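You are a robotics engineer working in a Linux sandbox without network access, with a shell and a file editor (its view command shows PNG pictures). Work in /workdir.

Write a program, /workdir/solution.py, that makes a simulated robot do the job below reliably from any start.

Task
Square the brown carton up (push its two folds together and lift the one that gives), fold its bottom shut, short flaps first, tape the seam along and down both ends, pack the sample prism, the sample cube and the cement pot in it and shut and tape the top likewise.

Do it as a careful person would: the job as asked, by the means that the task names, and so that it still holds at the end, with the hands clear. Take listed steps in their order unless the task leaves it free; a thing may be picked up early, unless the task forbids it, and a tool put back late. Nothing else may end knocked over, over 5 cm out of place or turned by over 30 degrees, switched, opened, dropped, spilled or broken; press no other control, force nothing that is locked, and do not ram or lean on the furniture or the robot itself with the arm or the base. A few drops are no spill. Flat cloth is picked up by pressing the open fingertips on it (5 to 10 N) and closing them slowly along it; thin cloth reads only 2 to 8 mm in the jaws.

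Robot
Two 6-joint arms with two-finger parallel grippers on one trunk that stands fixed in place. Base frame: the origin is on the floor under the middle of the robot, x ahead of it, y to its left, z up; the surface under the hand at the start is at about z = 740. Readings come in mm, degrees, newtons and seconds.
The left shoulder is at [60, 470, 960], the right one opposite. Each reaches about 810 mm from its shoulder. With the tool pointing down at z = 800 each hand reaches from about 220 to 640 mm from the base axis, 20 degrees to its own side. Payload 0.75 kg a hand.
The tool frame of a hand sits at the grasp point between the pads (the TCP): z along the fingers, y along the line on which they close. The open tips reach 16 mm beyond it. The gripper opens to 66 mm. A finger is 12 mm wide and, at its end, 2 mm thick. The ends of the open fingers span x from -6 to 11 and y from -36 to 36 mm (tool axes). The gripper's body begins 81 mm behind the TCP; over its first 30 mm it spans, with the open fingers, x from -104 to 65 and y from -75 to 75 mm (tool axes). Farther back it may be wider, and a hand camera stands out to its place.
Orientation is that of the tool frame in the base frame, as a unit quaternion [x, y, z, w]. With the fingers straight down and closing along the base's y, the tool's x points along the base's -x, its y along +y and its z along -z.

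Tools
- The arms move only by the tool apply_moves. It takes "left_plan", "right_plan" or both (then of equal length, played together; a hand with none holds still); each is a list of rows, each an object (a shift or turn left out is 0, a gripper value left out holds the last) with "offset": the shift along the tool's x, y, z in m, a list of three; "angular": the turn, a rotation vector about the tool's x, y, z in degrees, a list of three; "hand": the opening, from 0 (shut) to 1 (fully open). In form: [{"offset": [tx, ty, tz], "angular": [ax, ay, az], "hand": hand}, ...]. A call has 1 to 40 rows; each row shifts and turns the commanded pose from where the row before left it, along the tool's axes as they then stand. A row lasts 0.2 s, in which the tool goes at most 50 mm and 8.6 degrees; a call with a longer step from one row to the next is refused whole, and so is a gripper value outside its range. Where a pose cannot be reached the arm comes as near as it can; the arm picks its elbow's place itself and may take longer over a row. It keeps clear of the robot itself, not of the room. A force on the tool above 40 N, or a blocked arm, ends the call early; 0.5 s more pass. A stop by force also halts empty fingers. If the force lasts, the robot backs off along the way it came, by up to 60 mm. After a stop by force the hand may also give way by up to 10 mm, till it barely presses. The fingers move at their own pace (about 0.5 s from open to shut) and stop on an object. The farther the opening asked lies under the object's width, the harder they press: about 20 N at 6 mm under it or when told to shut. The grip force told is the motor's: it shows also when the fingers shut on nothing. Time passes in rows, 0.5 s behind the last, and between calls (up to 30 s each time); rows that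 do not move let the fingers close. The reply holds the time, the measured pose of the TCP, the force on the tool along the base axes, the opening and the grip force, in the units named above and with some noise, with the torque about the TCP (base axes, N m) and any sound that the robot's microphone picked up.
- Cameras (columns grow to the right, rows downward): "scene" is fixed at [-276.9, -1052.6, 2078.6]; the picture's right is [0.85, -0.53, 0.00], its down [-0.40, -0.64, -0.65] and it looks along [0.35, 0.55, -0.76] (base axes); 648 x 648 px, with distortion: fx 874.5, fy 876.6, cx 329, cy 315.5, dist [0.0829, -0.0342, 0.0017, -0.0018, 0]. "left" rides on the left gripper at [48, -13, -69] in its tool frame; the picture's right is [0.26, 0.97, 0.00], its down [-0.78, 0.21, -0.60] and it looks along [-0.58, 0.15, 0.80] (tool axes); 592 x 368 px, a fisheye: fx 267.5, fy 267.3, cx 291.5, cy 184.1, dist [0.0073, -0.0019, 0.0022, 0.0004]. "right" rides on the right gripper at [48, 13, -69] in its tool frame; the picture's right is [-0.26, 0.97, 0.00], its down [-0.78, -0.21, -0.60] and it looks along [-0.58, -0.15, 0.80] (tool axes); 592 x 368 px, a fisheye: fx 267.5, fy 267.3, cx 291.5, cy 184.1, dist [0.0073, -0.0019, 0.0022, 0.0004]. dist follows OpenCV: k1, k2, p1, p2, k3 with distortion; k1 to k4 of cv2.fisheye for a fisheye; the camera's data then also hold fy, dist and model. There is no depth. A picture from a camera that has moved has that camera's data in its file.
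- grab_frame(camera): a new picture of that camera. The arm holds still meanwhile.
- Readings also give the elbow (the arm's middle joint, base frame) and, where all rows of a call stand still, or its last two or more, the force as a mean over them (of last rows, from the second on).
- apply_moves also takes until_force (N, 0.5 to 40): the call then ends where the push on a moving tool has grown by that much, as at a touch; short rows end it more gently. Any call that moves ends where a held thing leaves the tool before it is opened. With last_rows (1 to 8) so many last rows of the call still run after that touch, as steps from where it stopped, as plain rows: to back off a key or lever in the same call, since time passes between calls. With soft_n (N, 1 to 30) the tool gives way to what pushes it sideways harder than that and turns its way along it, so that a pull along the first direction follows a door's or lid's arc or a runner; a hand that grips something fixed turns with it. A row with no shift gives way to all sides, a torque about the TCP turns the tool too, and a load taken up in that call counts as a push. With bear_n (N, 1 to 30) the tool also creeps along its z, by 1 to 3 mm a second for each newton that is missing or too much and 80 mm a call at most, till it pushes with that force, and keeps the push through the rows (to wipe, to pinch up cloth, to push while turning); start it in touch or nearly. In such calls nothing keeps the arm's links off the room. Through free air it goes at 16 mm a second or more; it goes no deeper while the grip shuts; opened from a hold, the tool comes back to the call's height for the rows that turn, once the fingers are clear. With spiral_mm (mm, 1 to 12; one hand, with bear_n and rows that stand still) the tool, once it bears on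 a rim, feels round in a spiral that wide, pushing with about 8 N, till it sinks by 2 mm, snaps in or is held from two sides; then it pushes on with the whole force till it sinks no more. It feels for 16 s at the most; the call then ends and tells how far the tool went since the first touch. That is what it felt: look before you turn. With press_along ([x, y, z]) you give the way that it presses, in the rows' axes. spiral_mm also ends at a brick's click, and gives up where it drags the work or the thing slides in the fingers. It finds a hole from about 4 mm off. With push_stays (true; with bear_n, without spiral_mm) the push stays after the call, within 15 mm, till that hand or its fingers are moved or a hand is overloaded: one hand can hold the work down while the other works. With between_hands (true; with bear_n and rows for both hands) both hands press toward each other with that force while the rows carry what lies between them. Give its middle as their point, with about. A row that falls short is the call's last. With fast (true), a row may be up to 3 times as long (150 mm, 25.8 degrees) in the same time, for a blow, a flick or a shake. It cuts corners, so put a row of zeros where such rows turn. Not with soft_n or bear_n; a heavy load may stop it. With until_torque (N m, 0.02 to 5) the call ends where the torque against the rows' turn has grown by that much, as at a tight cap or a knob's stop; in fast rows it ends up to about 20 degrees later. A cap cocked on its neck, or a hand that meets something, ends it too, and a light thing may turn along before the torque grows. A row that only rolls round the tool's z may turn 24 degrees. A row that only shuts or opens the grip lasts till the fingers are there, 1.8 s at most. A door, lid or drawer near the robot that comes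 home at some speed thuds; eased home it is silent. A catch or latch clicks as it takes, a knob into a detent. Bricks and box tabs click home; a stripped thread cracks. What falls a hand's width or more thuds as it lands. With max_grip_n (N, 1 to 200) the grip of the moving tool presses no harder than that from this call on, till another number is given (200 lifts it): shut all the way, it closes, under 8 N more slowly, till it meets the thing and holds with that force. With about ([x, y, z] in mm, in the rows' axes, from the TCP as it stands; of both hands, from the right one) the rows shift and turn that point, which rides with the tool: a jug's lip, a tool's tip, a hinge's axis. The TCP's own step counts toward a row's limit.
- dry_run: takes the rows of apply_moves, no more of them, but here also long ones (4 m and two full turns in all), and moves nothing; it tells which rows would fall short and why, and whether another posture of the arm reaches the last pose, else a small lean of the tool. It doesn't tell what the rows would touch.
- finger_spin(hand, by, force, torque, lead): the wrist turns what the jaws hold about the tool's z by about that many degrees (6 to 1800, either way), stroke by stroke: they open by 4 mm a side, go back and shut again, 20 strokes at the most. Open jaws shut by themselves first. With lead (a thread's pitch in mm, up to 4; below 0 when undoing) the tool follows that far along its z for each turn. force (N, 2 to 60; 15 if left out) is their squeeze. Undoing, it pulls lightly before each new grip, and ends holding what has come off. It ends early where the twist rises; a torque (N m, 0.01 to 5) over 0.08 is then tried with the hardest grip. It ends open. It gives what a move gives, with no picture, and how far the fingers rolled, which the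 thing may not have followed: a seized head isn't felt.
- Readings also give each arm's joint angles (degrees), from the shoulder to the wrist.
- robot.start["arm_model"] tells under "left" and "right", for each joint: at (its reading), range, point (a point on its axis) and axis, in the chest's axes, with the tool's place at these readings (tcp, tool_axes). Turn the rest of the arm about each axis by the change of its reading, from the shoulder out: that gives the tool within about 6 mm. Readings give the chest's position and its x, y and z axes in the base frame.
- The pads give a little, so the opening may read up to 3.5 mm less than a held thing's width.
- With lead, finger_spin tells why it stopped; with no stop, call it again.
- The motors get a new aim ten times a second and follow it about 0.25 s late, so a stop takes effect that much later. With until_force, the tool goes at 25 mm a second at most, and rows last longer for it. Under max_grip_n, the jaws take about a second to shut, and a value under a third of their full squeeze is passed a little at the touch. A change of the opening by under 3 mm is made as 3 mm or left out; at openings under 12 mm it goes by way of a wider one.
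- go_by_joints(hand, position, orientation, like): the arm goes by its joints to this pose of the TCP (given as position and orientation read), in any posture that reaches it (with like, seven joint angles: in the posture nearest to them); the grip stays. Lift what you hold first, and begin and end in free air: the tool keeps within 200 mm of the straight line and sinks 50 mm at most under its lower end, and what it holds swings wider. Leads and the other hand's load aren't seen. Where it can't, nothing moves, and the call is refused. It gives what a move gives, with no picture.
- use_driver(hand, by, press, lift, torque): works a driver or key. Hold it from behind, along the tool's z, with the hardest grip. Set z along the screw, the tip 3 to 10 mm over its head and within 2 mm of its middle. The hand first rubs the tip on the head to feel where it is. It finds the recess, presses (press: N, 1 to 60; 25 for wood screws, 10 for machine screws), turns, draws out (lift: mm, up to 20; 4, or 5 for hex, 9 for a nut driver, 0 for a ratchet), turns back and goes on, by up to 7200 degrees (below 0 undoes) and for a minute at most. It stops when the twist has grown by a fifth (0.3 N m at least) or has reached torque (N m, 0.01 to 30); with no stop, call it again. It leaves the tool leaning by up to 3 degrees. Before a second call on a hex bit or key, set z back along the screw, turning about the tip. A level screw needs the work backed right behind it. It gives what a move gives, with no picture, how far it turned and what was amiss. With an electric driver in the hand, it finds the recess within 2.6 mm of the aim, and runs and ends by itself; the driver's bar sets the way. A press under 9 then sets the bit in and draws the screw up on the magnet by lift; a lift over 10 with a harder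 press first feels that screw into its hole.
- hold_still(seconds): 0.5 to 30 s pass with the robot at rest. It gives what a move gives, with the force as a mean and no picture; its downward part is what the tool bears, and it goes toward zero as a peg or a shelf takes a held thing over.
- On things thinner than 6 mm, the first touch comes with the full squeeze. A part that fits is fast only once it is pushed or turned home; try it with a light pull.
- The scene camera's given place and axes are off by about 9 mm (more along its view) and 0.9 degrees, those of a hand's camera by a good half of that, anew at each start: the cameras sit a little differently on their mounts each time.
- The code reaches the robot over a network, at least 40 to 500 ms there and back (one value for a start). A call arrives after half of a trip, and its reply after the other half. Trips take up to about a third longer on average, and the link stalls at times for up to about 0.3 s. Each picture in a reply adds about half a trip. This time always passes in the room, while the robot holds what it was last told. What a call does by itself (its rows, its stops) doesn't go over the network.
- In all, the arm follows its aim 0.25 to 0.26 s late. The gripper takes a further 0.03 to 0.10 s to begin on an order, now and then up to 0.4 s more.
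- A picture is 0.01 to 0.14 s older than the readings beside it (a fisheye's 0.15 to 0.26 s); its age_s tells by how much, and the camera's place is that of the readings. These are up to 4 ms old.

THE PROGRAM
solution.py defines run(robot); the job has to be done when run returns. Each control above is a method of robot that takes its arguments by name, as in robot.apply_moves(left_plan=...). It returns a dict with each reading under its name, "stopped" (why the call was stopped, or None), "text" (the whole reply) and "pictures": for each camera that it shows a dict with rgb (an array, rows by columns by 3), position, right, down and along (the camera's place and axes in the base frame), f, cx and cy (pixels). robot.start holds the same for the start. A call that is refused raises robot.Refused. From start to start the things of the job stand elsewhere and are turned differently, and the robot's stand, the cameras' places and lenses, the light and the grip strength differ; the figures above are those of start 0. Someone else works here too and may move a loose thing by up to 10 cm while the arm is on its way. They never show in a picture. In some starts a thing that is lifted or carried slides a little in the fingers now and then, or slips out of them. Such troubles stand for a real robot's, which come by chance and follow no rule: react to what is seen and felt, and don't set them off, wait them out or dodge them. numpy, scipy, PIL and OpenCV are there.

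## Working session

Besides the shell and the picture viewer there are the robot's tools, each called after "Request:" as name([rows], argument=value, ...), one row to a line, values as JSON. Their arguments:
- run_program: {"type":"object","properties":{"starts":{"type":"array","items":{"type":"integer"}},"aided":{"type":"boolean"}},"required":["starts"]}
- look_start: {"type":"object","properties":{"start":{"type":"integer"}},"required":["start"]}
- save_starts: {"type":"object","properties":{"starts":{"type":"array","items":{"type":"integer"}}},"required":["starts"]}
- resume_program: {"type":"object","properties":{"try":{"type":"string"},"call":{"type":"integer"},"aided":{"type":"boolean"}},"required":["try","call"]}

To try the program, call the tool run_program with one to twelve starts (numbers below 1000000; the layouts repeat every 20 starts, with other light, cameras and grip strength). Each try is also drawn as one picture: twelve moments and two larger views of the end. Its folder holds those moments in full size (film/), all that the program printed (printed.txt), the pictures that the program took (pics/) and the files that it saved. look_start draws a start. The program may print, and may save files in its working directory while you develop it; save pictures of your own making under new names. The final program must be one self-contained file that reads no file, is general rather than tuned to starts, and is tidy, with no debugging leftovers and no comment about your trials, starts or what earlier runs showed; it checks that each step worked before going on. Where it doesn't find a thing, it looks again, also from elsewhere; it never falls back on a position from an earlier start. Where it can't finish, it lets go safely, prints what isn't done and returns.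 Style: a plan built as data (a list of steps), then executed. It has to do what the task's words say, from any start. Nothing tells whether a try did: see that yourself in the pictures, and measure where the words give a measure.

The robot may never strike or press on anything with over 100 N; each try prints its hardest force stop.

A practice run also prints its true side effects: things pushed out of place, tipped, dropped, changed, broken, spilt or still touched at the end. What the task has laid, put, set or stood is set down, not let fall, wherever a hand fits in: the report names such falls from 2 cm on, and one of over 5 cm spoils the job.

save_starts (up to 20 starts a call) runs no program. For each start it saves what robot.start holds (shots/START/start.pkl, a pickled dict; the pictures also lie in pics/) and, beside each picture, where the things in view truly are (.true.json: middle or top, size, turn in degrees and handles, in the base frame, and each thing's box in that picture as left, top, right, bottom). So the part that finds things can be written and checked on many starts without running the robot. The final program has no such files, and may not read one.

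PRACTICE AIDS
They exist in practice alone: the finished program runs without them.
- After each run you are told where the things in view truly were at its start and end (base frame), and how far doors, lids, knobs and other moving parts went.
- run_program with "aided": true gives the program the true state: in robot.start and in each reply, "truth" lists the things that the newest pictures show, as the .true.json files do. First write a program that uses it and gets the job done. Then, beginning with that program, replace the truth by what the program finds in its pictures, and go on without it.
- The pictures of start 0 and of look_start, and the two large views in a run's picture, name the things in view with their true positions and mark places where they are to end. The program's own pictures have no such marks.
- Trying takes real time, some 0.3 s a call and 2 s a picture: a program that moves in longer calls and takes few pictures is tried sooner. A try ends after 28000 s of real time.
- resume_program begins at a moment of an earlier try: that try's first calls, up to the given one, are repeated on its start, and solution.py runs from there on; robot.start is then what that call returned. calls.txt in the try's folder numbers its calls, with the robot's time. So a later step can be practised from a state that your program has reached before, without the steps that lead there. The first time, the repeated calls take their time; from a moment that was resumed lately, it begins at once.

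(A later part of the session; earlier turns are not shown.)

```bash
cd /workdir; cat dev/core.py; cat dev/xbot.py; cat dev/xhelp.py; cat dev/go
```

```text
import numpy as np, pickle, time, os, json, cv2
from scipy.spatial.transform import Rotation as Rot
from scipy.optimize import least_squares
np.set_printoptions(precision=1, suppress=True, linewidth=200)
X, Y, Z = np.eye(3)
TABLE = 740.0
SIDES = ('left', 'right')
def vec(*a): return np.array(a, float)
def unit(v):
    v = np.asarray(v, float); return v / np.linalg.norm(v)
def rot(axis, deg): return Rot.from_rotvec(unit(axis) * np.radians(deg)).as_matrix()
def rotvec(R): return np.degrees(Rot.from_matrix(R[:3, :3]).as_rotvec())
def from_rotvec(v): return Rot.from_rotvec(np.radians(v)).as_matrix()
def pose(p=(0, 0, 0), R=None):
    T = np.eye(4); T[:3, 3] = p
    if R is not None: T[:3, :3] = R
    return T
def inv(T): return pose(-T[:3, :3].T @ T[:3, 3], T[:3, :3].T)
def apply(T, p): return np.asarray(p, float) @ T[:3, :3].T + T[:3, 3]
def shifted(T, d): return pose(T[:3, 3] + d, T[:3, :3])
def turned(T, axis, deg, about=None):
    R = rot(axis, deg); c = T[:3, 3] if about is None else np.asarray(about, float)
    return pose(c + R @ (T[:3, 3] - c), R @ T[:3, :3])
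def aim(z, x=None, y=None):
    z = unit(z)
    if y is None: y = unit(np.cross(z, x))
    else: y = unit(np.asarray(y, float) - z * np.dot(y, z))
    return np.column_stack([np.cross(y, z), y, z])
def blend(A, B, t):
    return pose(A[:3, 3] + t * (B[:3, 3] - A[:3, 3]), A[:3, :3] @ from_rotvec(t * rotvec(A[:3, :3].T @ B[:3, :3])))
def gap(A, B): return np.linalg.norm(A[:3, 3] - B[:3, 3]), np.linalg.norm(rotvec(A[:3, :3].T @ B[:3, :3]))
def sind(a): return np.sin(np.radians(a))
def cosd(a): return np.cos(np.radians(a))
def heading(a): return vec(cosd(a), sind(a), 0)

UPPER, BEND, FORE, HAND = 305.9, 11.25, 300.0, 199.7
LIMITS = np.array([[-175, 175], [-104, 70], [2, 178], [-175, 175], [-105, 126], [-175, 175]], float)
SIGN = {'left': -1, 'right': 1}
def shoulder(side): return vec(60, -470 * SIGN[side], 960)
def chain(side, q):
    s = SIGN[side]
    R0 = rot(Z, s * q[0]); p0 = shoulder(side)
    elbow = p0 + R0 @ rot(Y, q[1] + BEND) @ Z * UPPER
    R2 = R0 @ rot(Y, q[1] + q[2])
    wrist = elbow + R2 @ Z * FORE
    R3 = R2 @ rot(Z, s * q[3]); R4 = R3 @ rot(Y, q[4]); R5 = R4 @ rot(Z, s * q[5])
    axes = [s * Z, R0 @ Y, R0 @ Y, s * R2 @ Z, R3 @ Y, s * R4 @ Z]
    return pose(wrist + R5 @ Z * HAND, R5), [p0, p0, elbow, wrist, wrist, wrist], axes
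def fk(side, q): return chain(side, q)[0]
def ik(side, T):
    s = SIGN[side]
    w = T[:3, 3] - HAND * T[:3, 2] - shoulder(side)
    d = np.linalg.norm(w)
    if d > UPPER + FORE - 1 or d < 20: return []
    a = np.degrees(np.arctan2(w[1], w[0]))
    el = np.degrees(np.arctan2(np.hypot(w[0], w[1]), w[2]))
    up = el - np.degrees(np.arccos((UPPER**2 + d * d - FORE**2) / (2 * UPPER * d)))
    fo = el + np.degrees(np.arccos((FORE**2 + d * d - UPPER**2) / (2 * FORE * d)))
    M = (rot(Z, a) @ rot(Y, fo)).T @ T[:3, :3]
    out = []
    for k in (1, -1):
        q4 = k * np.degrees(np.arccos(np.clip(M[2, 2], -1, 1)))
        q3 = np.degrees(np.arctan2(k * M[1, 2], k * M[0, 2]))
        q5 = np.degrees(np.arctan2(k * M[2, 1], -k * M[2, 0]))
        out.append(vec(s * a, up - BEND, fo - up + BEND, s * q3, q4, s * q5))
    return out
def margin(q): return float(np.min(np.minimum(q - LIMITS[:, 0], LIMITS[:, 1] - q)))

class Camera:
    def __init__(self, pic):
        self.rgb = pic.get('rgb')
        R = np.column_stack([pic['right'], pic['down'], pic['along']]).astype(float)
        self.T = pose(pic['position'], Rot.from_matrix(R).as_matrix())
        self.f = vec(pic['f'], pic.get('fy', pic['f'])); self.c = vec(pic['cx'], pic['cy'])
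        self.dist = np.asarray(pic.get('dist', np.zeros(5)), float); self.fisheye = pic.get('model') == 'fisheye'
    def lens(self, P):
        k = self.dist
        if self.fisheye:
            r = np.maximum(np.hypot(P[..., 0], P[..., 1]), 1e-9); t = np.arctan2(r, P[..., 2]); t2 = t * t
            g = t * (1 + t2 * (k[0] + t2 * (k[1] + t2 * (k[2] + t2 * k[3])))) / r
            return P[..., :2] * g[..., None] * self.f + self.c
        z = np.maximum(P[..., 2], 1e-6); x, y = P[..., 0] / z, P[..., 1] / z
        r2 = np.minimum(x * x + y * y, 1.2); g = 1 + r2 * (k[0] + r2 * (k[1] + r2 * k[4]))
        return np.stack([x * g + 2 * k[2] * x * y + k[3] * (r2 + 2 * x * x), y * g + k[2] * (r2 + 2 * y * y) + 2 * k[3] * x * y], -1) * self.f + self.c
    def project(self, P, T=None): return self.lens(apply(inv(self.T if T is None else T), P))
    def local_rays(self, uv):
        uv = np.asarray(uv, float).reshape(-1, 2); m = (uv - self.c) / self.f; k = self.dist
        if self.fisheye:
            r = np.maximum(np.linalg.norm(m, axis=1), 1e-9); t = r.copy()
            for _ in range(6):
                t2 = t * t; t = r / (1 + t2 * (k[0] + t2 * (k[1] + t2 * (k[2] + t2 * k[3]))))
            return np.column_stack([m * (np.sin(t) / r)[:, None], np.cos(t)])
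        P = np.column_stack([m, np.ones(len(m))])
        for _ in range(8): P[:, :2] -= (self.lens(P) - uv) / self.f
        return P / np.linalg.norm(P, axis=1, keepdims=True)
    def rays(self, uv): return self.local_rays(uv) @ self.T[:3, :3].T
    def on_plane(self, uv, z):
        d = self.rays(uv); o = self.T[:3, 3]
        return o + d * ((z - o[2]) / d[:, 2])[:, None]

def spin(axis, deg):
    a = np.radians(deg); c, s = np.cos(a), np.sin(a); i, j = (axis + 1) % 3, (axis + 2) % 3
    R = np.zeros(np.shape(a) + (3, 3)); R[..., axis, axis] = 1
    R[..., i, i] = c; R[..., j, j] = c; R[..., i, j] = -s; R[..., j, i] = s
    return R
def fk(side, q):
    q = np.asarray(q, float); s = SIGN[side]
    R0 = spin(2, s * q[..., 0]); R2 = R0 @ spin(1, q[..., 1] + q[..., 2])
    R = R2 @ spin(2, s * q[..., 3]) @ spin(1, q[..., 4]) @ spin(2, s * q[..., 5])
    T = np.zeros(q.shape[:-1] + (4, 4)); T[..., 3, 3] = 1; T[..., :3, :3] = R
    T[..., :3, 3] = shoulder(side) + UPPER * (R0 @ spin(1, q[..., 1] + BEND))[..., 2] + FORE * R2[..., 2] + HAND * R[..., 2]
    return T
def small(x): return pose(x[:3], from_rotvec(x[3:6]))
class Model:
    """x: joint offsets 0:6, base 6:12, camera mount 12:18"""
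    def __init__(self, side, x=None):
        self.side = side; self.x = np.zeros(18) if x is None else np.array(x, float)
        S = pose(shoulder(side)); self.base = S @ small(self.x[6:12]) @ inv(S); self.mount = small(self.x[12:18])
    def true(self, q): return self.base @ fk(self.side, q + self.x[:6])
    def joints(self, T, near):
        qs = [q - self.x[:6] for q in ik(self.side, inv(self.base) @ T)]
        if not qs: return None
        qs = [q + 360 * np.round((near - q) / 360) for q in qs]
        return min(qs, key=lambda q: np.abs(q - near).sum())
STIFF = np.radians([60.0, 240.0, 200.0, 60.0, 125.0, 22.0])
def jacobian(side, q):
    T, pts, axes = chain(side, q)
    return np.array([np.r_[np.cross(a, T[:3, 3] - p) / 1000, a] for p, a in zip(pts, axes)]).T
def weight_torque(side, q):
    T, pts, axes = chain(side, q)
    ms = [(0.75, (pts[2] + pts[3]) / 2, 2), (0.77, apply(T, (-10, 0, -112)), 5)]
    return np.array([sum(m * 9.81e-3 * np.dot(np.cross(c - pts[j], -Z), axes[j]) for m, c, k in ms if k >= j) for j in range(6)])
SAG = vec(0, 0.18, 0.11, 0.68, 0.26, 2.0)
AT = {s: np.zeros(3) for s in SIDES}; LOAD = {s: (0, np.zeros(3)) for s in SIDES}
def lever(side, q, at):
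    T, pts, axes = chain(side, q)
    return np.cross(axes, apply(T, at) - np.array(pts)) / 1000
def lead(side, q, F=None, way=None):
    W = weight_torque(side, q); tau = np.zeros(6) if F is None else lever(side, q, AT[side]) @ F
    tau = tau + lever(side, q, LOAD[side][1]) @ Z * LOAD[side][0]
    d = tau / STIFF - W * SAG
    if way is not None: d += way * (vec(.12, .12, .15, .13, .14, .18) + vec(0, .097, .056, 0, .25, 0) * np.abs(W - tau))
    return d
import re
class Bot:
    def __init__(self, robot, state=None):
        self.robot = robot; self.last = robot.start; self.n = 0; self.log = []; self.npic = 0
        self.model = {s: Model(s, CALIB[START][s]) for s in SIDES}
        self.qa = {s: self.q(s) for s in SIDES}; self.qc = {s: self.q(s) + lead(s, self.q(s)) for s in SIDES}; self.push = {s: np.zeros(3) for s in SIDES}
        self.truth = {}; self.mem = {}
        if state:
            self.qc, self.qa, self.push = state['qc'], state['qa'], state['push']; self.n = state['n']; self.truth = state['truth']; self.mem = state['mem']
        self.out = open('log.txt', 'w')
        self.take(robot.start, 0)
    def say(self, *a): print(f'[{self.n}]', *a, file=self.out); self.out.flush()
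    def take(self, r, dn=1):
        self.n += dn
        if 'left_position' in r: self.last = r
        if 'truth' in r:
            for t in r['truth']: self.truth[t['name'].replace('brown carton ', '')] = dict(t, time=self.n)
        self.log.append({'n': self.n, 'qc': dict(self.qc), 'qa': dict(self.qa), 'push': dict(self.push), 'truth': dict(self.truth), 'mem': dict(self.mem), 'r': {k: v for k, v in r.items() if k not in ('pictures', 'truth')}})
        extra = {k: v for k, v in r.items() if k not in ('text', 'truth', 'pictures', 'clock', 'taken', 'arm_model') and not k.startswith(('left_', 'right_', 'chest')) and 'allow a turn' not in k and k != 'stops so far' and v is not None}
        extra = {k: str(v)[:110] for k, v in extra.items() if not k.startswith('stopped in')}
        if extra: self.say('  !', extra)
        return r
    def save(self): pickle.dump(self.log, open('log.pkl', 'wb'))
    def q(self, s): return np.delete(np.array(self.last[s + '_joint angles']), 2)
    def read(self, s): return self.model[s].true(self.q(s))
    def cmd(self, s): return self.model[s].true(self.qa[s])
    def force(self, s): return np.array(self.last.get(s + '_mean force', self.last[s + '_force']))
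    def width(self, s): return self.last[s + '_width']
    def solve(self, s, T, near=None):
        q = self.model[s].joints(T, self.qa[s] if near is None else near)
        if q is None or margin(q) < 0.5: raise RuntimeError(f'{s} cannot reach {T[:3,3]} z {T[:3,2]} q {q}')
        return q
    def play(self, Q, hands=None, F=None, **opt):
        """Q: aimed joints per row; F: push per row"""
        n = max(len(p) for p in Q.values())
        for i in range(0, n, 40):
            plans = {}; hist = {}
            for s, p in Q.items():
                rows = []; A = fk(s, self.qc[s]); hist[s] = [(self.qa[s], self.qc[s], self.push[s])]
                for j in range(i, min(n, i + 40)):
                    self.qa[s] = p[min(j, len(p) - 1)]
                    if F and s in F: self.push[s] = F[s][min(j, len(F[s]) - 1)]
                    qd = self.qa[s] + lead(s, self.qa[s], self.push[s]); w, q0 = self.mem.get('way' + s, (np.zeros(6), qd))
                    w = np.clip(w + np.clip((qd - q0) / .3, -.7, .7), -1, 1); self.mem['way' + s] = (w, qd)
                    self.qc[s] = self.qa[s] + lead(s, self.qa[s], self.push[s], .85 * w); B = fk(s, self.qc[s]); D = inv(A) @ B; A = B
                    row = {'offset': (D[:3, 3] / 1000).tolist(), 'angular': rotvec(D).tolist()}
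                    if hands and s in hands: row['hand'] = float(hands[s])
                    rows.append(row); hist[s].append((self.qa[s], self.qc[s], self.push[s]))
                plans[s + '_plan'] = rows
            r = self.robot.apply_moves(**plans, **opt)
            short = any('out of reach' in k for k in r)
            if r['stopped'] or short or any(k in opt for k in ('soft_n', 'bear_n')):
                self.last = r
                m = re.search(r'row (\d+)', r['stopped'] or '')
                for s in Q:
                    if m and f'({s} hand)' not in r['stopped'] and 'bear_n' not in opt:
                        self.qa[s], self.qc[s], self.push[s] = hist[s][int(m.group(1))]
                    elif m and "row's line" in r['stopped']:
                        k = int(m.group(1)); h0, h1 = hist[s][k - 1], hist[s][k]
                        a, c = fk(s, h0[1])[:3, 3], fk(s, h1[1])[:3, 3]; d = c - a
                        t = np.dot(np.array(r[s + '_position']) - a, d) / (d @ d) if d @ d > 1e-4 else 1
                        t = min(t, 1)
                        self.qa[s], self.qc[s], self.push[s] = [x + t * (y - x) for x, y in zip(h0, h1)]
                    else:
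                        self.qc[s] = self.q(s); self.qa[s] = self.qc[s] - lead(s, self.qc[s]); self.push[s] = np.zeros(3)
            self.take(r)
            if r['stopped'] or short: return r
        return r
    def move(self, left=None, right=None, speed=30, turn=6, hands=None, rest=0, **opt):
        """waypoints: pose or (pose, push)"""
        tg = {s: (T if isinstance(T, list) else [T]) for s, T in (('left', left), ('right', right)) if T is not None}
        tg = {s: [(w[0], np.array(w[1], float)) if isinstance(w, tuple) else (w, np.zeros(3)) for w in v] for s, v in tg.items()}
        m = max(len(v) for v in tg.values()); Q = {s: [self.qa[s]] for s in tg}; F = {s: [] for s in tg}; cur = {s: (self.cmd(s), self.push[s]) for s in tg}
        for k in range(m):
            nx = {s: v[min(k, len(v) - 1)] for s, v in tg.items()}
            n = max(1, *[int(np.ceil(max((gap(cur[s][0], nx[s][0])[0] + np.linalg.norm(cur[s][1] - nx[s][1])) / speed, gap(cur[s][0], nx[s][0])[1] / turn) - 1e-6)) for s in tg])
            for s in tg:
                for i in range(n):
                    t = (i + 1) / n
                    q = self.solve(s, blend(cur[s][0], nx[s][0], t), Q[s][-1])
                    if np.abs(q - Q[s][-1]).max() > 30: raise RuntimeError(f'{s} jump {Q[s][-1]} {q}')
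                    Q[s].append(q); F[s].append(cur[s][1] + t * (nx[s][1] - cur[s][1]))
            cur = nx
        return self.play({s: v[1:] + [v[-1]] * rest for s, v in Q.items()}, hands, F, **opt)
    def glide(self, left=None, right=None, speed=36, turn=7, **opt):
        tg = {s: np.array(q, float) for s, q in (('left', left), ('right', right)) if q is not None}
        tg = {s: q if q.ndim == 1 else self.solve(s, q, vec(*self.qa[s][:3], 0, 60, 0)) for s, q in tg.items()}
        n = 1
        while True:
            Q = {s: np.linspace(self.qa[s], tg[s], n + 1) for s in tg}
            g = np.array([gap(a, c) for s in tg for a, c in zip(fk(s, Q[s]), fk(s, Q[s])[1:])])
            if g[:, 0].max() <= speed and g[:, 1].max() <= turn and max(np.abs(tg[s] - self.qa[s]).max() for s in tg) / n <= 10: break
            n += 1
        return self.play({s: list(p[1:]) + [p[-1]] for s, p in Q.items()}, F={s: [np.zeros(3)] for s in tg}, **opt)
    def grip(self, s, opening, **opt): return self.play({s: [self.qa[s]] * 3}, {s: opening}, **opt)
    def joints(self, s, q):
        q = np.array(q, float)
        if q.ndim == 2: q = self.solve(s, q)
        self.qa[s] = q; self.qc[s] = q + lead(s, q); self.push[s] = np.zeros(3); T = fk(s, self.qc[s])
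        return self.take(self.robot.go_by_joints(hand=s, position=T[:3, 3].tolist(), orientation=Rot.from_matrix(T[:3, :3]).as_quat().tolist(), like=np.insert(self.qc[s], 2, 0).tolist()))
    def wait(self, t): return self.take(self.robot.hold_still(seconds=t))
    def look(self, cam, name=None):
        r = self.take(self.robot.grab_frame(camera=cam)); p = r['pictures'][cam]
        self.npic += 1; c = Camera(p)
        if cam in SIDES: c.T = self.read(cam) @ self.model[cam].mount @ CAM[cam]
        pickle.dump({'pic': p, 'T': c.T, 'last': {k: v for k, v in self.last.items() if k != 'pictures'}, 'truth': dict(self.truth), 'cam': cam, 'n': self.n, 'tool': {s: self.read(s) for s in SIDES}}, open(f'p{self.npic:03d}_{name or cam}.pkl', 'wb'))
        return c
    def status(self, tag='', sides=SIDES):
        o = [tag]
        for s in sides:
            o.append(f"{s[0].upper()} p{np.round(self.read(s)[:3,3]).astype(int)} e{self.read(s)[:3,3]-self.cmd(s)[:3,3]} F{self.force(s)} w{self.width(s):.0f}")
        self.say(*o)
    def wall(self):
        t = self.truth
        k = max(('right wall', 'left wall', 'back wall'), key=lambda k: t[k]['time'] if k in t else -1)
        return (180 - t[k]['now'] if k == 'back wall' else t[k]['now']), t[k]['time'] == self.n
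    def carton(self, tag=''):
        t = self.truth; g = lambda n: (str(int(t[n]['now'])) + ('' if t[n]['time'] == self.n else '?')) if n in t else '-'
        c = t.get('brown carton', {}); w, live = self.wall()
        self.say(tag, '' if c.get('time') == self.n else 'OLD', 'carton', *[int(x) for x in c.get('centre')], 'yaw', c.get('yaw'), 'tilt', c.get('tilt'), 'walls', round(w, 1), '' if live else '?', 'bot LRFB', *[g(k + ' bottom flap') for k in ('left', 'right', 'front', 'back')], 'top', *[g(k + ' top flap') for k in ('left', 'right', 'front', 'back')])
    def servo(self, s, T, F=np.zeros(3), axes=(0, 1, 2), n=3):
        A = T.copy()
        for i in range(n):
            self.move(**{s: (A, F)}, rest=1, speed=10)
            e = self.read(s)[:3, 3] - T[:3, 3]; e = np.array([e[k] if k in axes else 0 for k in range(3)])
            if np.linalg.norm(e) < .7: break
            A = shifted(A, -e)
        return A[:3, 3] - T[:3, 3]
def run(robot):
    b = Bot(robot, globals().get('STATE'))
    try: main(b)
    except Exception:
        import traceback; b.say(traceback.format_exc()); print(traceback.format_exc()[-600:])
    b.save()
CAM = {s: pose((48, 12.7*SIGN[s], -70), aim((-0.577, -0.1535*SIGN[s], 0.802), x=(-0.257*SIGN[s], 0.966, 0))) for s in SIDES}
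PARK = vec(0, -20, 90, 0, 100, 0)
BODY = np.array([(x, y, z) for x in (-104, 65) for y in (-75, 75) for z in (-81, -130)] + [(0, 36, 16), (0, -36, 16), (-120, 0, -130)], float)
def tip(p, h, el, roll=0, at=(0, 0, 16)):
    """tool pointing along heading h (vector), el degrees down; its point `at` at p"""
    z = unit(h) * cosd(el) - Z * sind(el)
    R = aim(z, y=np.cross(Z, h)) @ rot(Z, roll)
    return pose(np.asarray(p, float) - R @ vec(*at), R)
def view(b, s, target, frm, near=None, up=15, floor=70):
    """tool pose whose camera at frm looks at target; best roll for the joints"""
    z = unit(np.asarray(target, float) - frm); best = None
    for r in range(0, 360, 15):
        R = aim(z, x=np.cross(z, Z) if abs(z[2]) < .99 else X); R = np.column_stack([R[:, 0], R[:, 1], z]) @ rot(Z, r) @ rot(X, -up)
        T = pose(frm, R) @ inv(b.model[s].mount @ CAM[s]); low = apply(T, BODY)[:, 2].min()
        for q in ik(s, inv(b.model[s].base) @ T):
            q = q - b.model[s].x[:6]
            if margin(q) < 5 or low < TABLE + floor: continue
            c = np.abs(q - (b.qa[s] if near is None else near)) @ vec(1, 1, 1, 1, 1, .5) - T[2, 3] * 0.5
            if best is None or c < best[0]: best = (c, q)
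    if best is None: raise RuntimeError(f'no view {frm}')
    return best[1]
ROLLER = vec(141, -52, 29)
def gunpose(p, d, gamma):
    r = -unit(d); gz = np.cross(r, Z); gx = cosd(gamma) * r + sind(gamma) * Z
    R = np.column_stack([gx, np.cross(gz, gx), gz])
    return pose(np.asarray(p, float) - R @ ROLLER, R)
def gunsay(b, tag=''):
    g = b.truth.get('blue tape gun'); G = b.read('right') @ b.mem['hold']
    b.say(tag, 'gun', {k: v for k, v in g.items() if k in ('centre', 'yaw', 'tilt', 'handles', 'time')}, 'model', apply(G, (0, 0, 29)), apply(G, (-93, -17, 29)))
def truehold(b):
    """gun in the right tool, from the truth; gy is taken along the closing axis"""
    if globals().get('DRY'):
        if b.read('right')[2, 3] > 1000 and abs(b.mem['hold'][2, 0]) < .9: b.mem['hold'] = pose((27, 17, 88), aim(-X, x=Z))
        return
    g = b.truth['blue tape gun']; T = b.read('right'); c = apply(inv(T), g['centre']); h = apply(inv(T), g['handles'][0])
    gy = Y * np.sign(b.mem['hold'][1, 1]); d = c - h; gx = unit(d - gy * (d @ gy))
    R = np.column_stack([gx, gy, np.cross(gx, gy)]) @ rot(Z, np.degrees(np.arcsin(d @ gy / 94.5) - np.arcsin(17 / 94.5)))
    b.mem['hold'] = pose(c - R @ vec(0, 0, 29), R)
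    b.say('hold: handle at', h, 'pivot', round(np.degrees(np.arctan2(gx[0], gx[2])), 1), 'in plane', round(np.degrees(np.arcsin(d @ gy / 94.5) - np.arcsin(17 / 94.5)), 1), 'roller', apply(T @ b.mem['hold'], ROLLER), 'F', b.force('right'), '' if g['time'] == b.n else 'OLD')
def boxtruth(b, up):
    """box frame from the truth: x along the long walls (to the right wall), z to the top flaps"""
    t = b.truth; P = lambda k: np.array(t[k]['centre'], float)
    return {k: (t[k]['centre'], t[k]['time'] == b.n) for k in t if 'wall' in k or k == 'brown carton'}
def pinch(B, side, az, tilt, at=(0, 0), half=124, roll=0):
    """B: x = pinch axis to the right, z up at the start"""
    s = SIGN[side]; out = rot(X, az) @ Z
    z = -s * X * cosd(tilt) - out * sind(tilt)
    R = aim(z, x=-out) @ rot(Z, roll)
    return B @ pose(vec(s * half, *at) - R @ vec(2.5, 0, 16), R)
def config(b, s, T, k):
    q = ik(s, inv(b.model[s].base) @ T)[k] - b.model[s].x[:6]
    return q
def compliance(s, q):
    J = jacobian(s, q)[:3]
    return 1000 * J @ np.diag(np.radians(1) / STIFF) @ J.T
def track(b, path, ts, gain=.7, tol=7, fmax=14, F0=None, tries=4, show=True):
    """path(t) -> {side: pose}; the push is integrated from the error"""
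    F = {s: b.push[s].copy() for s in path(ts[0])}
    for t in ts:
        g = path(t)
        for k in range(tries):
            r = b.move(**{s: (g[s], F[s]) for s in g}, speed=10, rest=0)
            e = {s: b.read(s)[:3, 3] - g[s][:3, 3] for s in g}
            if show: b.say(t, *[f'{s[0].upper()} e{e[s]} F{F[s]}' for s in g]); b.carton()
            for s in g:
                F[s] = F[s] - gain * np.linalg.solve(compliance(s, b.qa[s]) + .5 * np.eye(3), e[s])
                F[s] *= min(1, fmax / np.linalg.norm(F[s]))
            if max(np.linalg.norm(v) for v in e.values()) < tol: break
    return F
def gunkit(b, c, a):
    truehold(b); H = b.mem['hold']
    AT['right'] = apply(H, ROLLER); LOAD['right'] = (4, apply(H, (15, -5, 22)))
    def W(al, z, g, n=0):
        while True:
            T = gunpose(c + al*a + z*Z + n * np.cross(Z, a), a, g) @ inv(H)
            if np.linalg.norm(T[:3, 3] - HAND * T[:3, 2] - apply(b.model['right'].base, shoulder('right'))) < 598: return T
            g += 1
    def st(tag):
        say = b.say; b.say = lambda *x: None; truehold(b); b.say = say
        G = b.read('right') @ b.mem['hold']; p = apply(G, ROLLER) - c; t = b.truth['brown carton']; D = rotvec(inv(H) @ b.mem['hold'])
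        b.say(tag, 'roller', vec(p @ a, p @ np.cross(Z, a), p[2]), 'gamma', round(np.degrees(np.arctan2(G[2, 0], -G[:3, 0] @ a))), 'slip', D, 'F', b.force('right'), 'box', [int(x) for x in t['centre']], t['yaw'], [int(b.truth[k + ' bottom flap']['now']) for k in ('front', 'back')])
    return W, st
#!/bin/bash
cd /workdir; python3 dev/mk.py "$@" && timeout 120 python3 dev/dry.py
```

```bash
cd /workdir; for f in x13 x15 x16 x39 x42 x43; do echo "#### $f"; cat dev/$f.py; done; cat dev/mk.py dev/dry.py dev/show.py
```

```text
#### x13
START = 14
def main(b):
    C = pose((400, -165, 740), rot(Z, -90)); u = C[:3, 0]
    P = lambda a, z, v=0: apply(C, (a, v, z))
    L = lambda a, z, el=50: tip(P(a, z), u, el, roll=-90, at=(2.5, 0, 16)); R = lambda a, z, el=70: tip(P(a, z), -u, el, roll=90, at=(2.5, 0, 16))
    for s in SIDES: b.joints(s, b.q(s) + vec(0, -5, 0, 0, 0, 0))
    b.look('scene')
    b.glide(left=L(-150, 120), right=R(320, 120), hands={'left': 0, 'right': 0})
    b.move(left=L(-150, 15), right=R(320, 20), rest=2)
    b.move(left=L(-140, 2), right=R(310, 10), rest=2)
    d = b.servo('right', R(298, 10.5), axes=(2,))
    b.move(left=(L(-122, 1), 2*u), right=(shifted(R(292, 10.5), d), -2*u), rest=2, speed=8)
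    b.move(left=(L(-122, 0), 2*u-6*Z), rest=1, speed=8)
    b.move(left=(L(-122, 0), 15*u-6*Z), right=(shifted(R(292, 10.5), d), -15*u), rest=2, speed=8); b.status('squeeze')
    arc = lambda th, r=170: vec(122 + r*cosd(th), 4.5 + r*sind(th))
    for part in (((5, 15), (10, 14)), ((15, 12), (20, 10), (30, 8), (40, 6)), ((50, 5), (60, 4), (70, 3), (78, 3))):
        Ls, Rs = [], []
        for th, f in part:
            c = arc(th); d = unit(c - (-120, 4)); Ls.append((L(-122, 0), f*d[0]*u - 6*Z)); Rs.append((R(*c, 70 - th*0.1), -f * (d[0]*u + d[1]*Z)))
        b.move(left=Ls, right=Rs, speed=8); b.status(); b.carton()
    b.move(right=(R(*arc(88), 62), -u - 6*Z), rest=1, speed=8); b.carton()
    b.move(left=[L(-140, 20), L(-160, 100), L(-260, 200)], speed=20); b.carton()
    for th in range(100, 151, 10):
        b.move(right=(R(*arc(th), 62 + (th - 90) / 5), -u - 3*Z), rest=1, speed=8); b.status(f'th{th}', ['right']); b.carton()
    for th in range(140, 69, -10):
        b.move(right=R(*arc(th, 174), 62 + (th - 90) / 5), rest=1, speed=8); b.carton(f'back th{th}')
    b.move(right=shifted(b.cmd('right'), 60*Z + 30*u)); b.wait(5); b.look('scene'); b.carton()
#### x15
START = 14
def main(b):
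    C = pose((400, -165, 740), rot(Z, -90)); u = C[:3, 0]
    P = lambda a, z, v=0: apply(C, (a, v, z))
    R = lambda a, z, el=70: tip(P(a, z), -u, el, roll=90, at=(2.5, 0, 16))
    arc = lambda th, r=170: vec(122 + r*cosd(th), 4.5 + r*sind(th))
    b.move(right=(R(*arc(135), 70), -u - 3*Z), rest=1, speed=8); b.status('135', ['right']); b.carton()
    for th in range(125, 59, -10):
        b.move(right=(R(*arc(th, 172), 62 + (th - 90) / 5), -Z), rest=1, speed=8); b.status('', ['right']); b.carton(f'back th{th}')
    b.move(right=shifted(b.cmd('right'), 60*Z + 30*u)); b.carton(); b.wait(5); b.look('scene'); b.carton(); b.wait(30); b.carton()
#### x16
START = 14
def main(b):
    B0 = pose((401, -171 - 20, 829), rot(Z, -90)); a = B0[:3, 0]; f = 10
    H = lambda B, s, d=0: pinch(B, s, 90, 15, (0, 28), 124 + d, 0 if s == 'left' else 180)
    def rep(tag):
        b.carton(tag); t = b.truth
        b.say('     ', *[f"{s[0]} {apply(b.read(s), (2.5, 0, 16))} F{b.force(s)}" for s in SIDES], t['right wall']['centre'], t['left wall']['centre'])
    b.joints('left', config(b, 'left', shifted(H(B0, 'left', 40), 120*Z), 1))
    b.glide(right=config(b, 'right', shifted(H(B0, 'right', 60), 120*Z), 0))
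    b.move(left=H(B0, 'left', 30), right=H(B0, 'right', 30), rest=1, hands={'left': 1, 'right': 1}); b.look('scene')
    b.move(left=H(B0, 'left'), right=H(B0, 'right'), rest=1, speed=8); rep(0)
    for g in (3, 6, f):
        b.move(left=(H(B0, 'left'), g*a), right=(H(B0, 'right'), -g*a), rest=1, speed=8); rep(g)
    B1 = pose((370, -105, 740 + 141.5), rot(Z, -90) @ rot(X, -90))
    path = [shifted(B0, 50*Z)] + [pose(blend(B0, B1, t)[:3, 3] * (1, 1, 0) + (0, 0, 740 + z), rot(Z, -90) @ rot(X, -90*t)) for t, z in ((.25, 180), (.5, 195), (.75, 190), (1, 175))] + [shifted(B1, 10*Z), shifted(B1, -3*Z)]
    for B in path:
        a = B[:3, 0]
        b.move(left=(H(B, 'left'), f*a), right=(H(B, 'right'), -f*a), speed=15, turn=4); rep('')
    b.look('scene')
    b.move(left=H(B1, 'left', 20), right=H(B1, 'right', 20), speed=10, rest=1); b.carton()
    b.move(left=shifted(H(B1, 'left', 70), 100*Z), right=shifted(H(B1, 'right', 70), 100*Z)); b.look('scene'); b.carton(); b.say(boxtruth(b, 0))
#### x39
START = 14
def main(b):
    B0 = pose((322, -133, 881.5), rot(Z, -99)); a = B0[:3, 0]; n = B0[:3, 1]; f = 9
    def H(p, a, s, roll, d=0):
        return tip(p + SIGN[s] * (124 + d) * a, -SIGN[s] * a, 5, roll * SIGN[s], at=(2.5, 0, 16))
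    def rep(tag):
        b.look('scene'); b.carton(tag); b.say('     ', *[f"{s[0]} {apply(b.read(s), (2.5, 0, 16))} F{b.force(s)} q{b.q(s)[3:]}" for s in SIDES])
    p = B0[:3, 3] - 38 * Z; r0, r1 = -90, 90
    for s in SIDES: b.joints(s, config(b, s, shifted(H(p, a, s, r0, 50), 170*Z), 1))
    b.move(**{s: H(p, a, s, r0, 25) for s in SIDES}, rest=1, hands={s: 0 for s in SIDES})
    b.move(**{s: H(p, a, s, r0) for s in SIDES}, rest=1, speed=8)
    b.move(**{s: (H(p, a, s, r0), -SIGN[s]*f*a) for s in SIDES}, rest=1, speed=4); rep(f)
    for x, y, z, yaw, t in ((322, -133, 880, -99, 0), (350, -115, 915, -92, 0), (350, -115, 915, -92, .25), (350, -115, 915, -92, .5), (350, -115, 915, -92, .75), (350, -115, 915, -92, 1), (325, -85, 870, -95, 1), (325, -85, 845, -95, 1), (325, -85, 832, -95, 1)):
        p = vec(x, y, z); a = heading(yaw)
        b.move(**{s: (H(p, a, s, r0 + t * (r1 - r0)), -SIGN[s]*f*a) for s in SIDES}, speed=15, turn=6); rep((z, t))
    b.move(**{s: H(p, a, s, r1, 20) for s in SIDES}, speed=8, rest=1)
    b.move(**{s: shifted(H(p, a, s, r1, 40), 200*Z) for s in SIDES}); rep('free')
#### x42
START = 14
def reachy(b, f, lean=0):
    while True:
        T = f(lean)
        if np.linalg.norm(T[:3, 3] - HAND * T[:3, 2] - apply(b.model['left'].base, shoulder('left'))) < 594: return T
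        lean += 1
def main(b):
    c = vec(319.5, -84.3, 0); a = heading(-90); n = np.cross(Z, a)
    def inbox(al, nn, z, lean, tilt): return reachy(b, lambda l: pose(c + al*a + nn*n + z*Z, rot(a, tilt) @ rot(n, -l) @ aim(-Z, x=-a)), lean)
    def rep(tag, k):
        t = b.truth[k]; b.say(tag, k, t['centre'], t.get('yaw'), t.get('tilt'), '' if t['time'] == b.n else 'OLD', 'tcp', b.read('left')[:3, 3], 'e', b.read('left')[:3, 3] - b.cmd('left')[:3, 3], 'F', b.force('left'), b.width('left')); b.carton()
    for k, p, yaw, top, wt, al, nn, lean, tilt, zs in (('sample prism', (536, 168), -50, 40, 5.5, -28, 38, 0, 24, 789), ('sample cube', (289, 231), -60, 50, 2.7, 16, -6, 10, 0, 794), ('cement pot', (417, 162), -40, 46, 1, -44, -4, 0, 0, 790)):
        h = heading(yaw)
        G = lambda z, l=lean: reachy(b, lambda l: pose(vec(*p, z), rot(np.cross(Z, h), -l) @ aim(-Z, x=-h)), l)
        if 'prism' not in k: b.glide(left=G(1000)); b.move(left=G(815), rest=1); b.servo('left', G(740 + top - 4)); b.grip('left', 0, max_grip_n=200); rep('grip', k)
        LOAD['left'] = (wt, vec(0, 0, 15))
        T = b.cmd('left'); b.move(left=shifted(T, (1020 - T[2, 3]) * Z), speed=20)
        b.move(left=inbox(-22, nn * .6, 1015, 10, tilt), speed=25, rest=1); b.look('scene'); rep('over', k)
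        for z in (950, 900, 860): b.move(left=inbox(-22, nn * (.6 if z > 900 else 1), z, 0, tilt), speed=15, rest=1); rep(z, k)
        b.look('left')
        b.move(left=inbox(al, nn, zs + 20, lean, tilt), speed=15, rest=1); rep('near', k)
        b.move(left=inbox(al, nn, zs, lean, tilt), speed=5, rest=1); rep('down', k)
        LOAD['left'] = (0, vec(0, 0, 15))
        b.move(left=inbox(al, nn, zs, lean, tilt), speed=5, rest=1); rep('unload', k)
        for w in (.75, .85, 1): b.grip('left', w)
        b.look('left'); rep('open', k)
        T = b.cmd('left'); b.move(left=shifted(T, -35 * T[:3, 2]), speed=10)
        b.move(left=[inbox(-22, nn * .6, z, 0, tilt) for z in (870, 930, 1000)], speed=20); b.look('left'); b.look('scene'); rep('out', k)
#### x43
START = 14
def reachy(b, f, lean=0):
    while True:
        T = f(lean)
        if np.linalg.norm(T[:3, 3] - HAND * T[:3, 2] - apply(b.model['left'].base, shoulder('left'))) < 594: return T
        lean += 1
def shut(b, c, a, over=160):
    """c: middle of the walls"""
    n = np.cross(Z, a)
    def S(s, phi, rho=60):
        o = SIGN[s] * a; p = c + 120*o + 52*Z + rho * (cosd(phi)*Z - sind(phi)*o) + 4 * (cosd(phi)*o + sind(phi)*Z)
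        if s == 'left': return tip(p - 38 * n, -o, 40, at=(2.5, 0, 16))
        return tip(p, -o, 35 + phi * 35 / 135 + max(0, phi - 130) * .3, at=(0, 0, 16))
    b.glide(**{s: config(b, s, shifted(S(s, 0), 40*SIGN[s]*a + 90*Z), 0) for s in SIDES}, hands={s: 0 for s in SIDES})
    b.move(**{s: shifted(S(s, 0), 30*SIGN[s]*a) for s in SIDES})
    track(b, lambda phi: {s: S(s, phi) for s in SIDES}, [-10, 0, 15, 30, 45, 60, 75, 90], show=False, gain=.5); b.status('90'); b.carton()
    b.move(left=(S('left', 92), -3.5*Z), right=[(S('right', phi), b.push['right']) for phi in (105, 120, 135, 148, over)], speed=8, rest=1); b.status('over'); b.carton(); b.look('scene')
    b.move(right=[S('right', phi) for phi in (130, 110, 90, 70, 50)], speed=12)
    def pt(o, phi, rho, al): return c + al*a + 85*o + 55.5*Z + rho * (cosd(phi)*Z - sind(phi)*o) + 5 * (cosd(phi)*o + sind(phi)*Z)
    L = lambda p, el: tip(p, rot(Z, 70) @ a, el, roll=90, at=(2.5, 0, 16)); R = lambda p: tip(p, rot(Z, 210) @ a, 50, roll=0, at=(0, 0, 16))
    l = lambda phi, rho=66: L(pt(-n, phi, rho, 15), 33 + max(phi, 0) / 90 * 12); r = lambda phi, rho=62: R(pt(n, phi, rho, 48))
    b.move(right=[shifted(S('right', 50), 80*Z + 30*a), shifted(r(0), 35*n + 70*Z + 30*a), shifted(r(0), 25*n)], speed=25); b.look('scene'); b.status('ready'); b.carton()
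    track(b, lambda phi: {'right': r(phi)}, [-10, 0, 10, 20, 30, 45, 60, 75, 88], show=False, gain=.5); b.status('far'); b.carton()
    b.move(right=(r(90), -9*Z), rest=1); b.status(); b.carton(); b.look('scene')
    T = b.cmd('left'); b.move(left=[shifted(T, 15 * Z), shifted(T, 130*Z - 60*a)], speed=15); b.carton()
    b.move(left=[shifted(l(0), -35*n + 100*Z - 30*a), shifted(l(0), -25*n)], speed=25); b.look('scene'); b.carton()
    track(b, lambda phi: {'left': l(phi)}, [-10, 0, 10, 20, 30, 45, 60, 75, 86], show=False, gain=.5); b.status('near'); b.carton()
    b.move(left=(l(84, 66), -3*Z), speed=5); b.move(left=(l(85, 96), -3*Z + 2*n), speed=5, rest=1); b.status(); b.carton()
    b.move(left=(l(90, 96), -12*Z), speed=5, rest=2); b.status('press'); b.carton()
    b.move(right=shifted(r(90), 30*Z), speed=8); b.move(right=shifted(r(90), 100*Z + 100*a)); b.look('scene'); b.status('alone'); b.carton()
def main(b):
    c = vec(319.5, -84.3, 0); a = heading(-90); n = np.cross(Z, a)
    def inbox(al, nn, z, lean, tilt): return reachy(b, lambda l: pose(c + al*a + nn*n + z*Z, rot(a, tilt) @ rot(n, -l) @ aim(-Z, x=-a)), lean)
    LOAD['left'] = (1, vec(0, 0, 15))
    T = b.cmd('left'); b.move(left=shifted(T, (1020 - T[2, 3]) * Z), speed=20)
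    b.move(left=[inbox(-44, -4, z, 0, 0) for z in (1015, 950, 900, 860, 810)], speed=20, rest=1)
    b.move(left=inbox(-44, -4, 789, 0, 0), speed=5, rest=1); b.status('down', ['left'])
    LOAD['left'] = (0, vec(0, 0, 15))
    b.grip('left', 1); b.look('left')
    b.move(left=[inbox(-44, -4, z, 0, 0) for z in (830, 870, 930, 1000)], speed=20); b.look('left'); b.look('scene'); b.say(b.truth['cement pot'])
    shut(b, c + 799 * Z, a)
#!/usr/bin/env python3
"""mk.py exp.py [try [call]]: builds solution.py from core, xbot, helpers and the experiment"""
import sys, pickle, glob, os
os.chdir('/workdir')
src = ''.join(open(f'dev/{f}.py').read() for f in ('core', 'calib', 'xbot', 'xhelp'))
src += open('dev/' + sys.argv[1]).read()
if len(sys.argv) > 2:
    d = glob.glob(f'runs/{int(sys.argv[2]):03d}_*')[0]
    log = pickle.load(open(d + '/log.pkl', 'rb'))
    e = log[-1] if len(sys.argv) < 4 else [x for x in log if x['n'] == int(sys.argv[3])][-1]
    src += f"\nSTATE = pickle.loads({pickle.dumps({k: e[k] for k in ('n', 'qc', 'qa', 'push', 'truth', 'mem')})!r})\n"
    print(d, 'call', e['n'])
open('solution.py', 'w').write(src)
#!/usr/bin/env python3
"""dry.py: runs solution.py on a fake robot that follows its commands (checks reach)"""
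import sys, os, pickle, glob, numpy as np
os.chdir('/workdir/tmp')
G = {'DRY': 1}; exec(open('../solution.py').read(), G)
S = G['START']; st = pickle.load(open(f'../shots/{S}/start.pkl', 'rb'))
tr = pickle.load(open(f'../dev/truth{S}.pkl', 'rb'))
class Fake:
    class Refused(Exception): pass
    def __init__(self):
        self.start = dict(st)
        self.q = {s: np.delete(np.array(st[s + '_joint angles']), 2) for s in G['SIDES']}
        if 'STATE' in G: self.q = dict(G['STATE']['qa']); self.start = self.reply()
        else: self.start['truth'] = tr
        self.T = {s: G['fk'](s, G['STATE']['qc'][s] if 'STATE' in G else self.q[s] + G['lead'](s, self.q[s])) for s in self.q}
    def reply(self):
        r = {k: v for k, v in st.items() if k not in ('pictures', 'truth')}; r['stopped'] = None
        for s, q in self.q.items():
            r[s + '_joint angles'] = np.insert(q, 2, 0).tolist(); r[s + '_position'] = G['fk'](s, q)[:3, 3].tolist()
        return r
    def apply_moves(self, left_plan=None, right_plan=None, **o):
        for s, p in (('left', left_plan), ('right', right_plan)):
            for row in p or []:
                d = np.array(row.get('offset', (0, 0, 0))) * 1000; a = np.array(row.get('angular', (0, 0, 0)), float)
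                assert np.linalg.norm(d) <= 50 and np.linalg.norm(a) <= 8.6, f'step {d} {a}'
                self.T[s] = self.T[s] @ G['pose'](d, G['from_rotvec'](a))
                q = G['Model'](s).joints(self.T[s], self.q[s]); assert q is not None, 'reach'
                self.q[s] = q - G['lead'](s, q)
        return self.reply()
    def go_by_joints(self, hand, position, orientation, like):
        q = np.delete(np.array(like), 2); self.T[hand] = G['fk'](hand, q); self.q[hand] = q - G['lead'](hand, q); return self.reply()
    def hold_still(self, seconds): return self.reply()
    def grab_frame(self, camera): return {'pictures': {camera: st['pictures'][camera]}}
G['run'](Fake())
for f in glob.glob('p[0-9]*.pkl'): os.remove(f)
#!/usr/bin/env python3
"""show.py try [pattern or indices] : montage of the saved pictures -> tmp/s.png"""
import sys, pickle, glob, numpy as np, cv2
import os
if os.path.exists('/workdir/tmp/s.png'): os.remove('/workdir/tmp/s.png')
d = glob.glob(f'/workdir/runs/{int(sys.argv[1]):03d}_*')[0]
fs = sorted(glob.glob(d + '/p[0-9]*.pkl'))
args = sys.argv[2:]; scale = 1; cols = None; crop = None
sel = []
for a in args:
    if a.startswith('x'): scale = float(a[1:])
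    elif a.startswith('c') and a[1:].isdigit(): cols = int(a[1:])
    elif a.startswith('@'): crop = [int(v) for v in a[1:].split(',')]
    elif a.isdigit(): sel += [f for f in fs if int(f.split('/')[-1][1:4]) == int(a)]
    elif '-' in a and a.replace('-', '').isdigit():
        lo, hi = map(int, a.split('-')); sel += [f for f in fs if lo <= int(f.split('/')[-1][1:4]) <= hi]
    else: sel += [f for f in fs if a in f.split('/')[-1]]
fs = sel or fs
ims = []
for f in fs:
    e = pickle.load(open(f, 'rb')); im = e['pic']['rgb'][:, :, ::-1].copy()
    if crop: im = im[crop[1]:crop[3], crop[0]:crop[2]]
    im = cv2.resize(im, None, fx=scale, fy=scale, interpolation=cv2.INTER_CUBIC if scale > 1 else cv2.INTER_AREA)
    cv2.putText(im, f.split('/')[-1][1:-4] + f" [{e['n']}]", (5, 16), 0, 0.5, (0, 255, 255), 1); ims.append(im)
W = (cols or max(1, int(1900 / max(i.shape[1] for i in ims)))) * max(i.shape[1] for i in ims)
rows = [[]]
for im in ims:
    if sum(i.shape[1] for i in rows[-1]) + im.shape[1] > W: rows.append([])
    rows[-1].append(im)
W = max(sum(i.shape[1] for i in r) for r in rows)
out = []
for r in rows:
    h = max(i.shape[0] for i in r); c = np.zeros((h, W, 3), np.uint8); x = 0
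    for i in r: c[:i.shape[0], x:x + i.shape[1]] = i; x += i.shape[1]
    out.append(c)
cv2.imwrite('/workdir/tmp/s.png', np.vstack(out))
```

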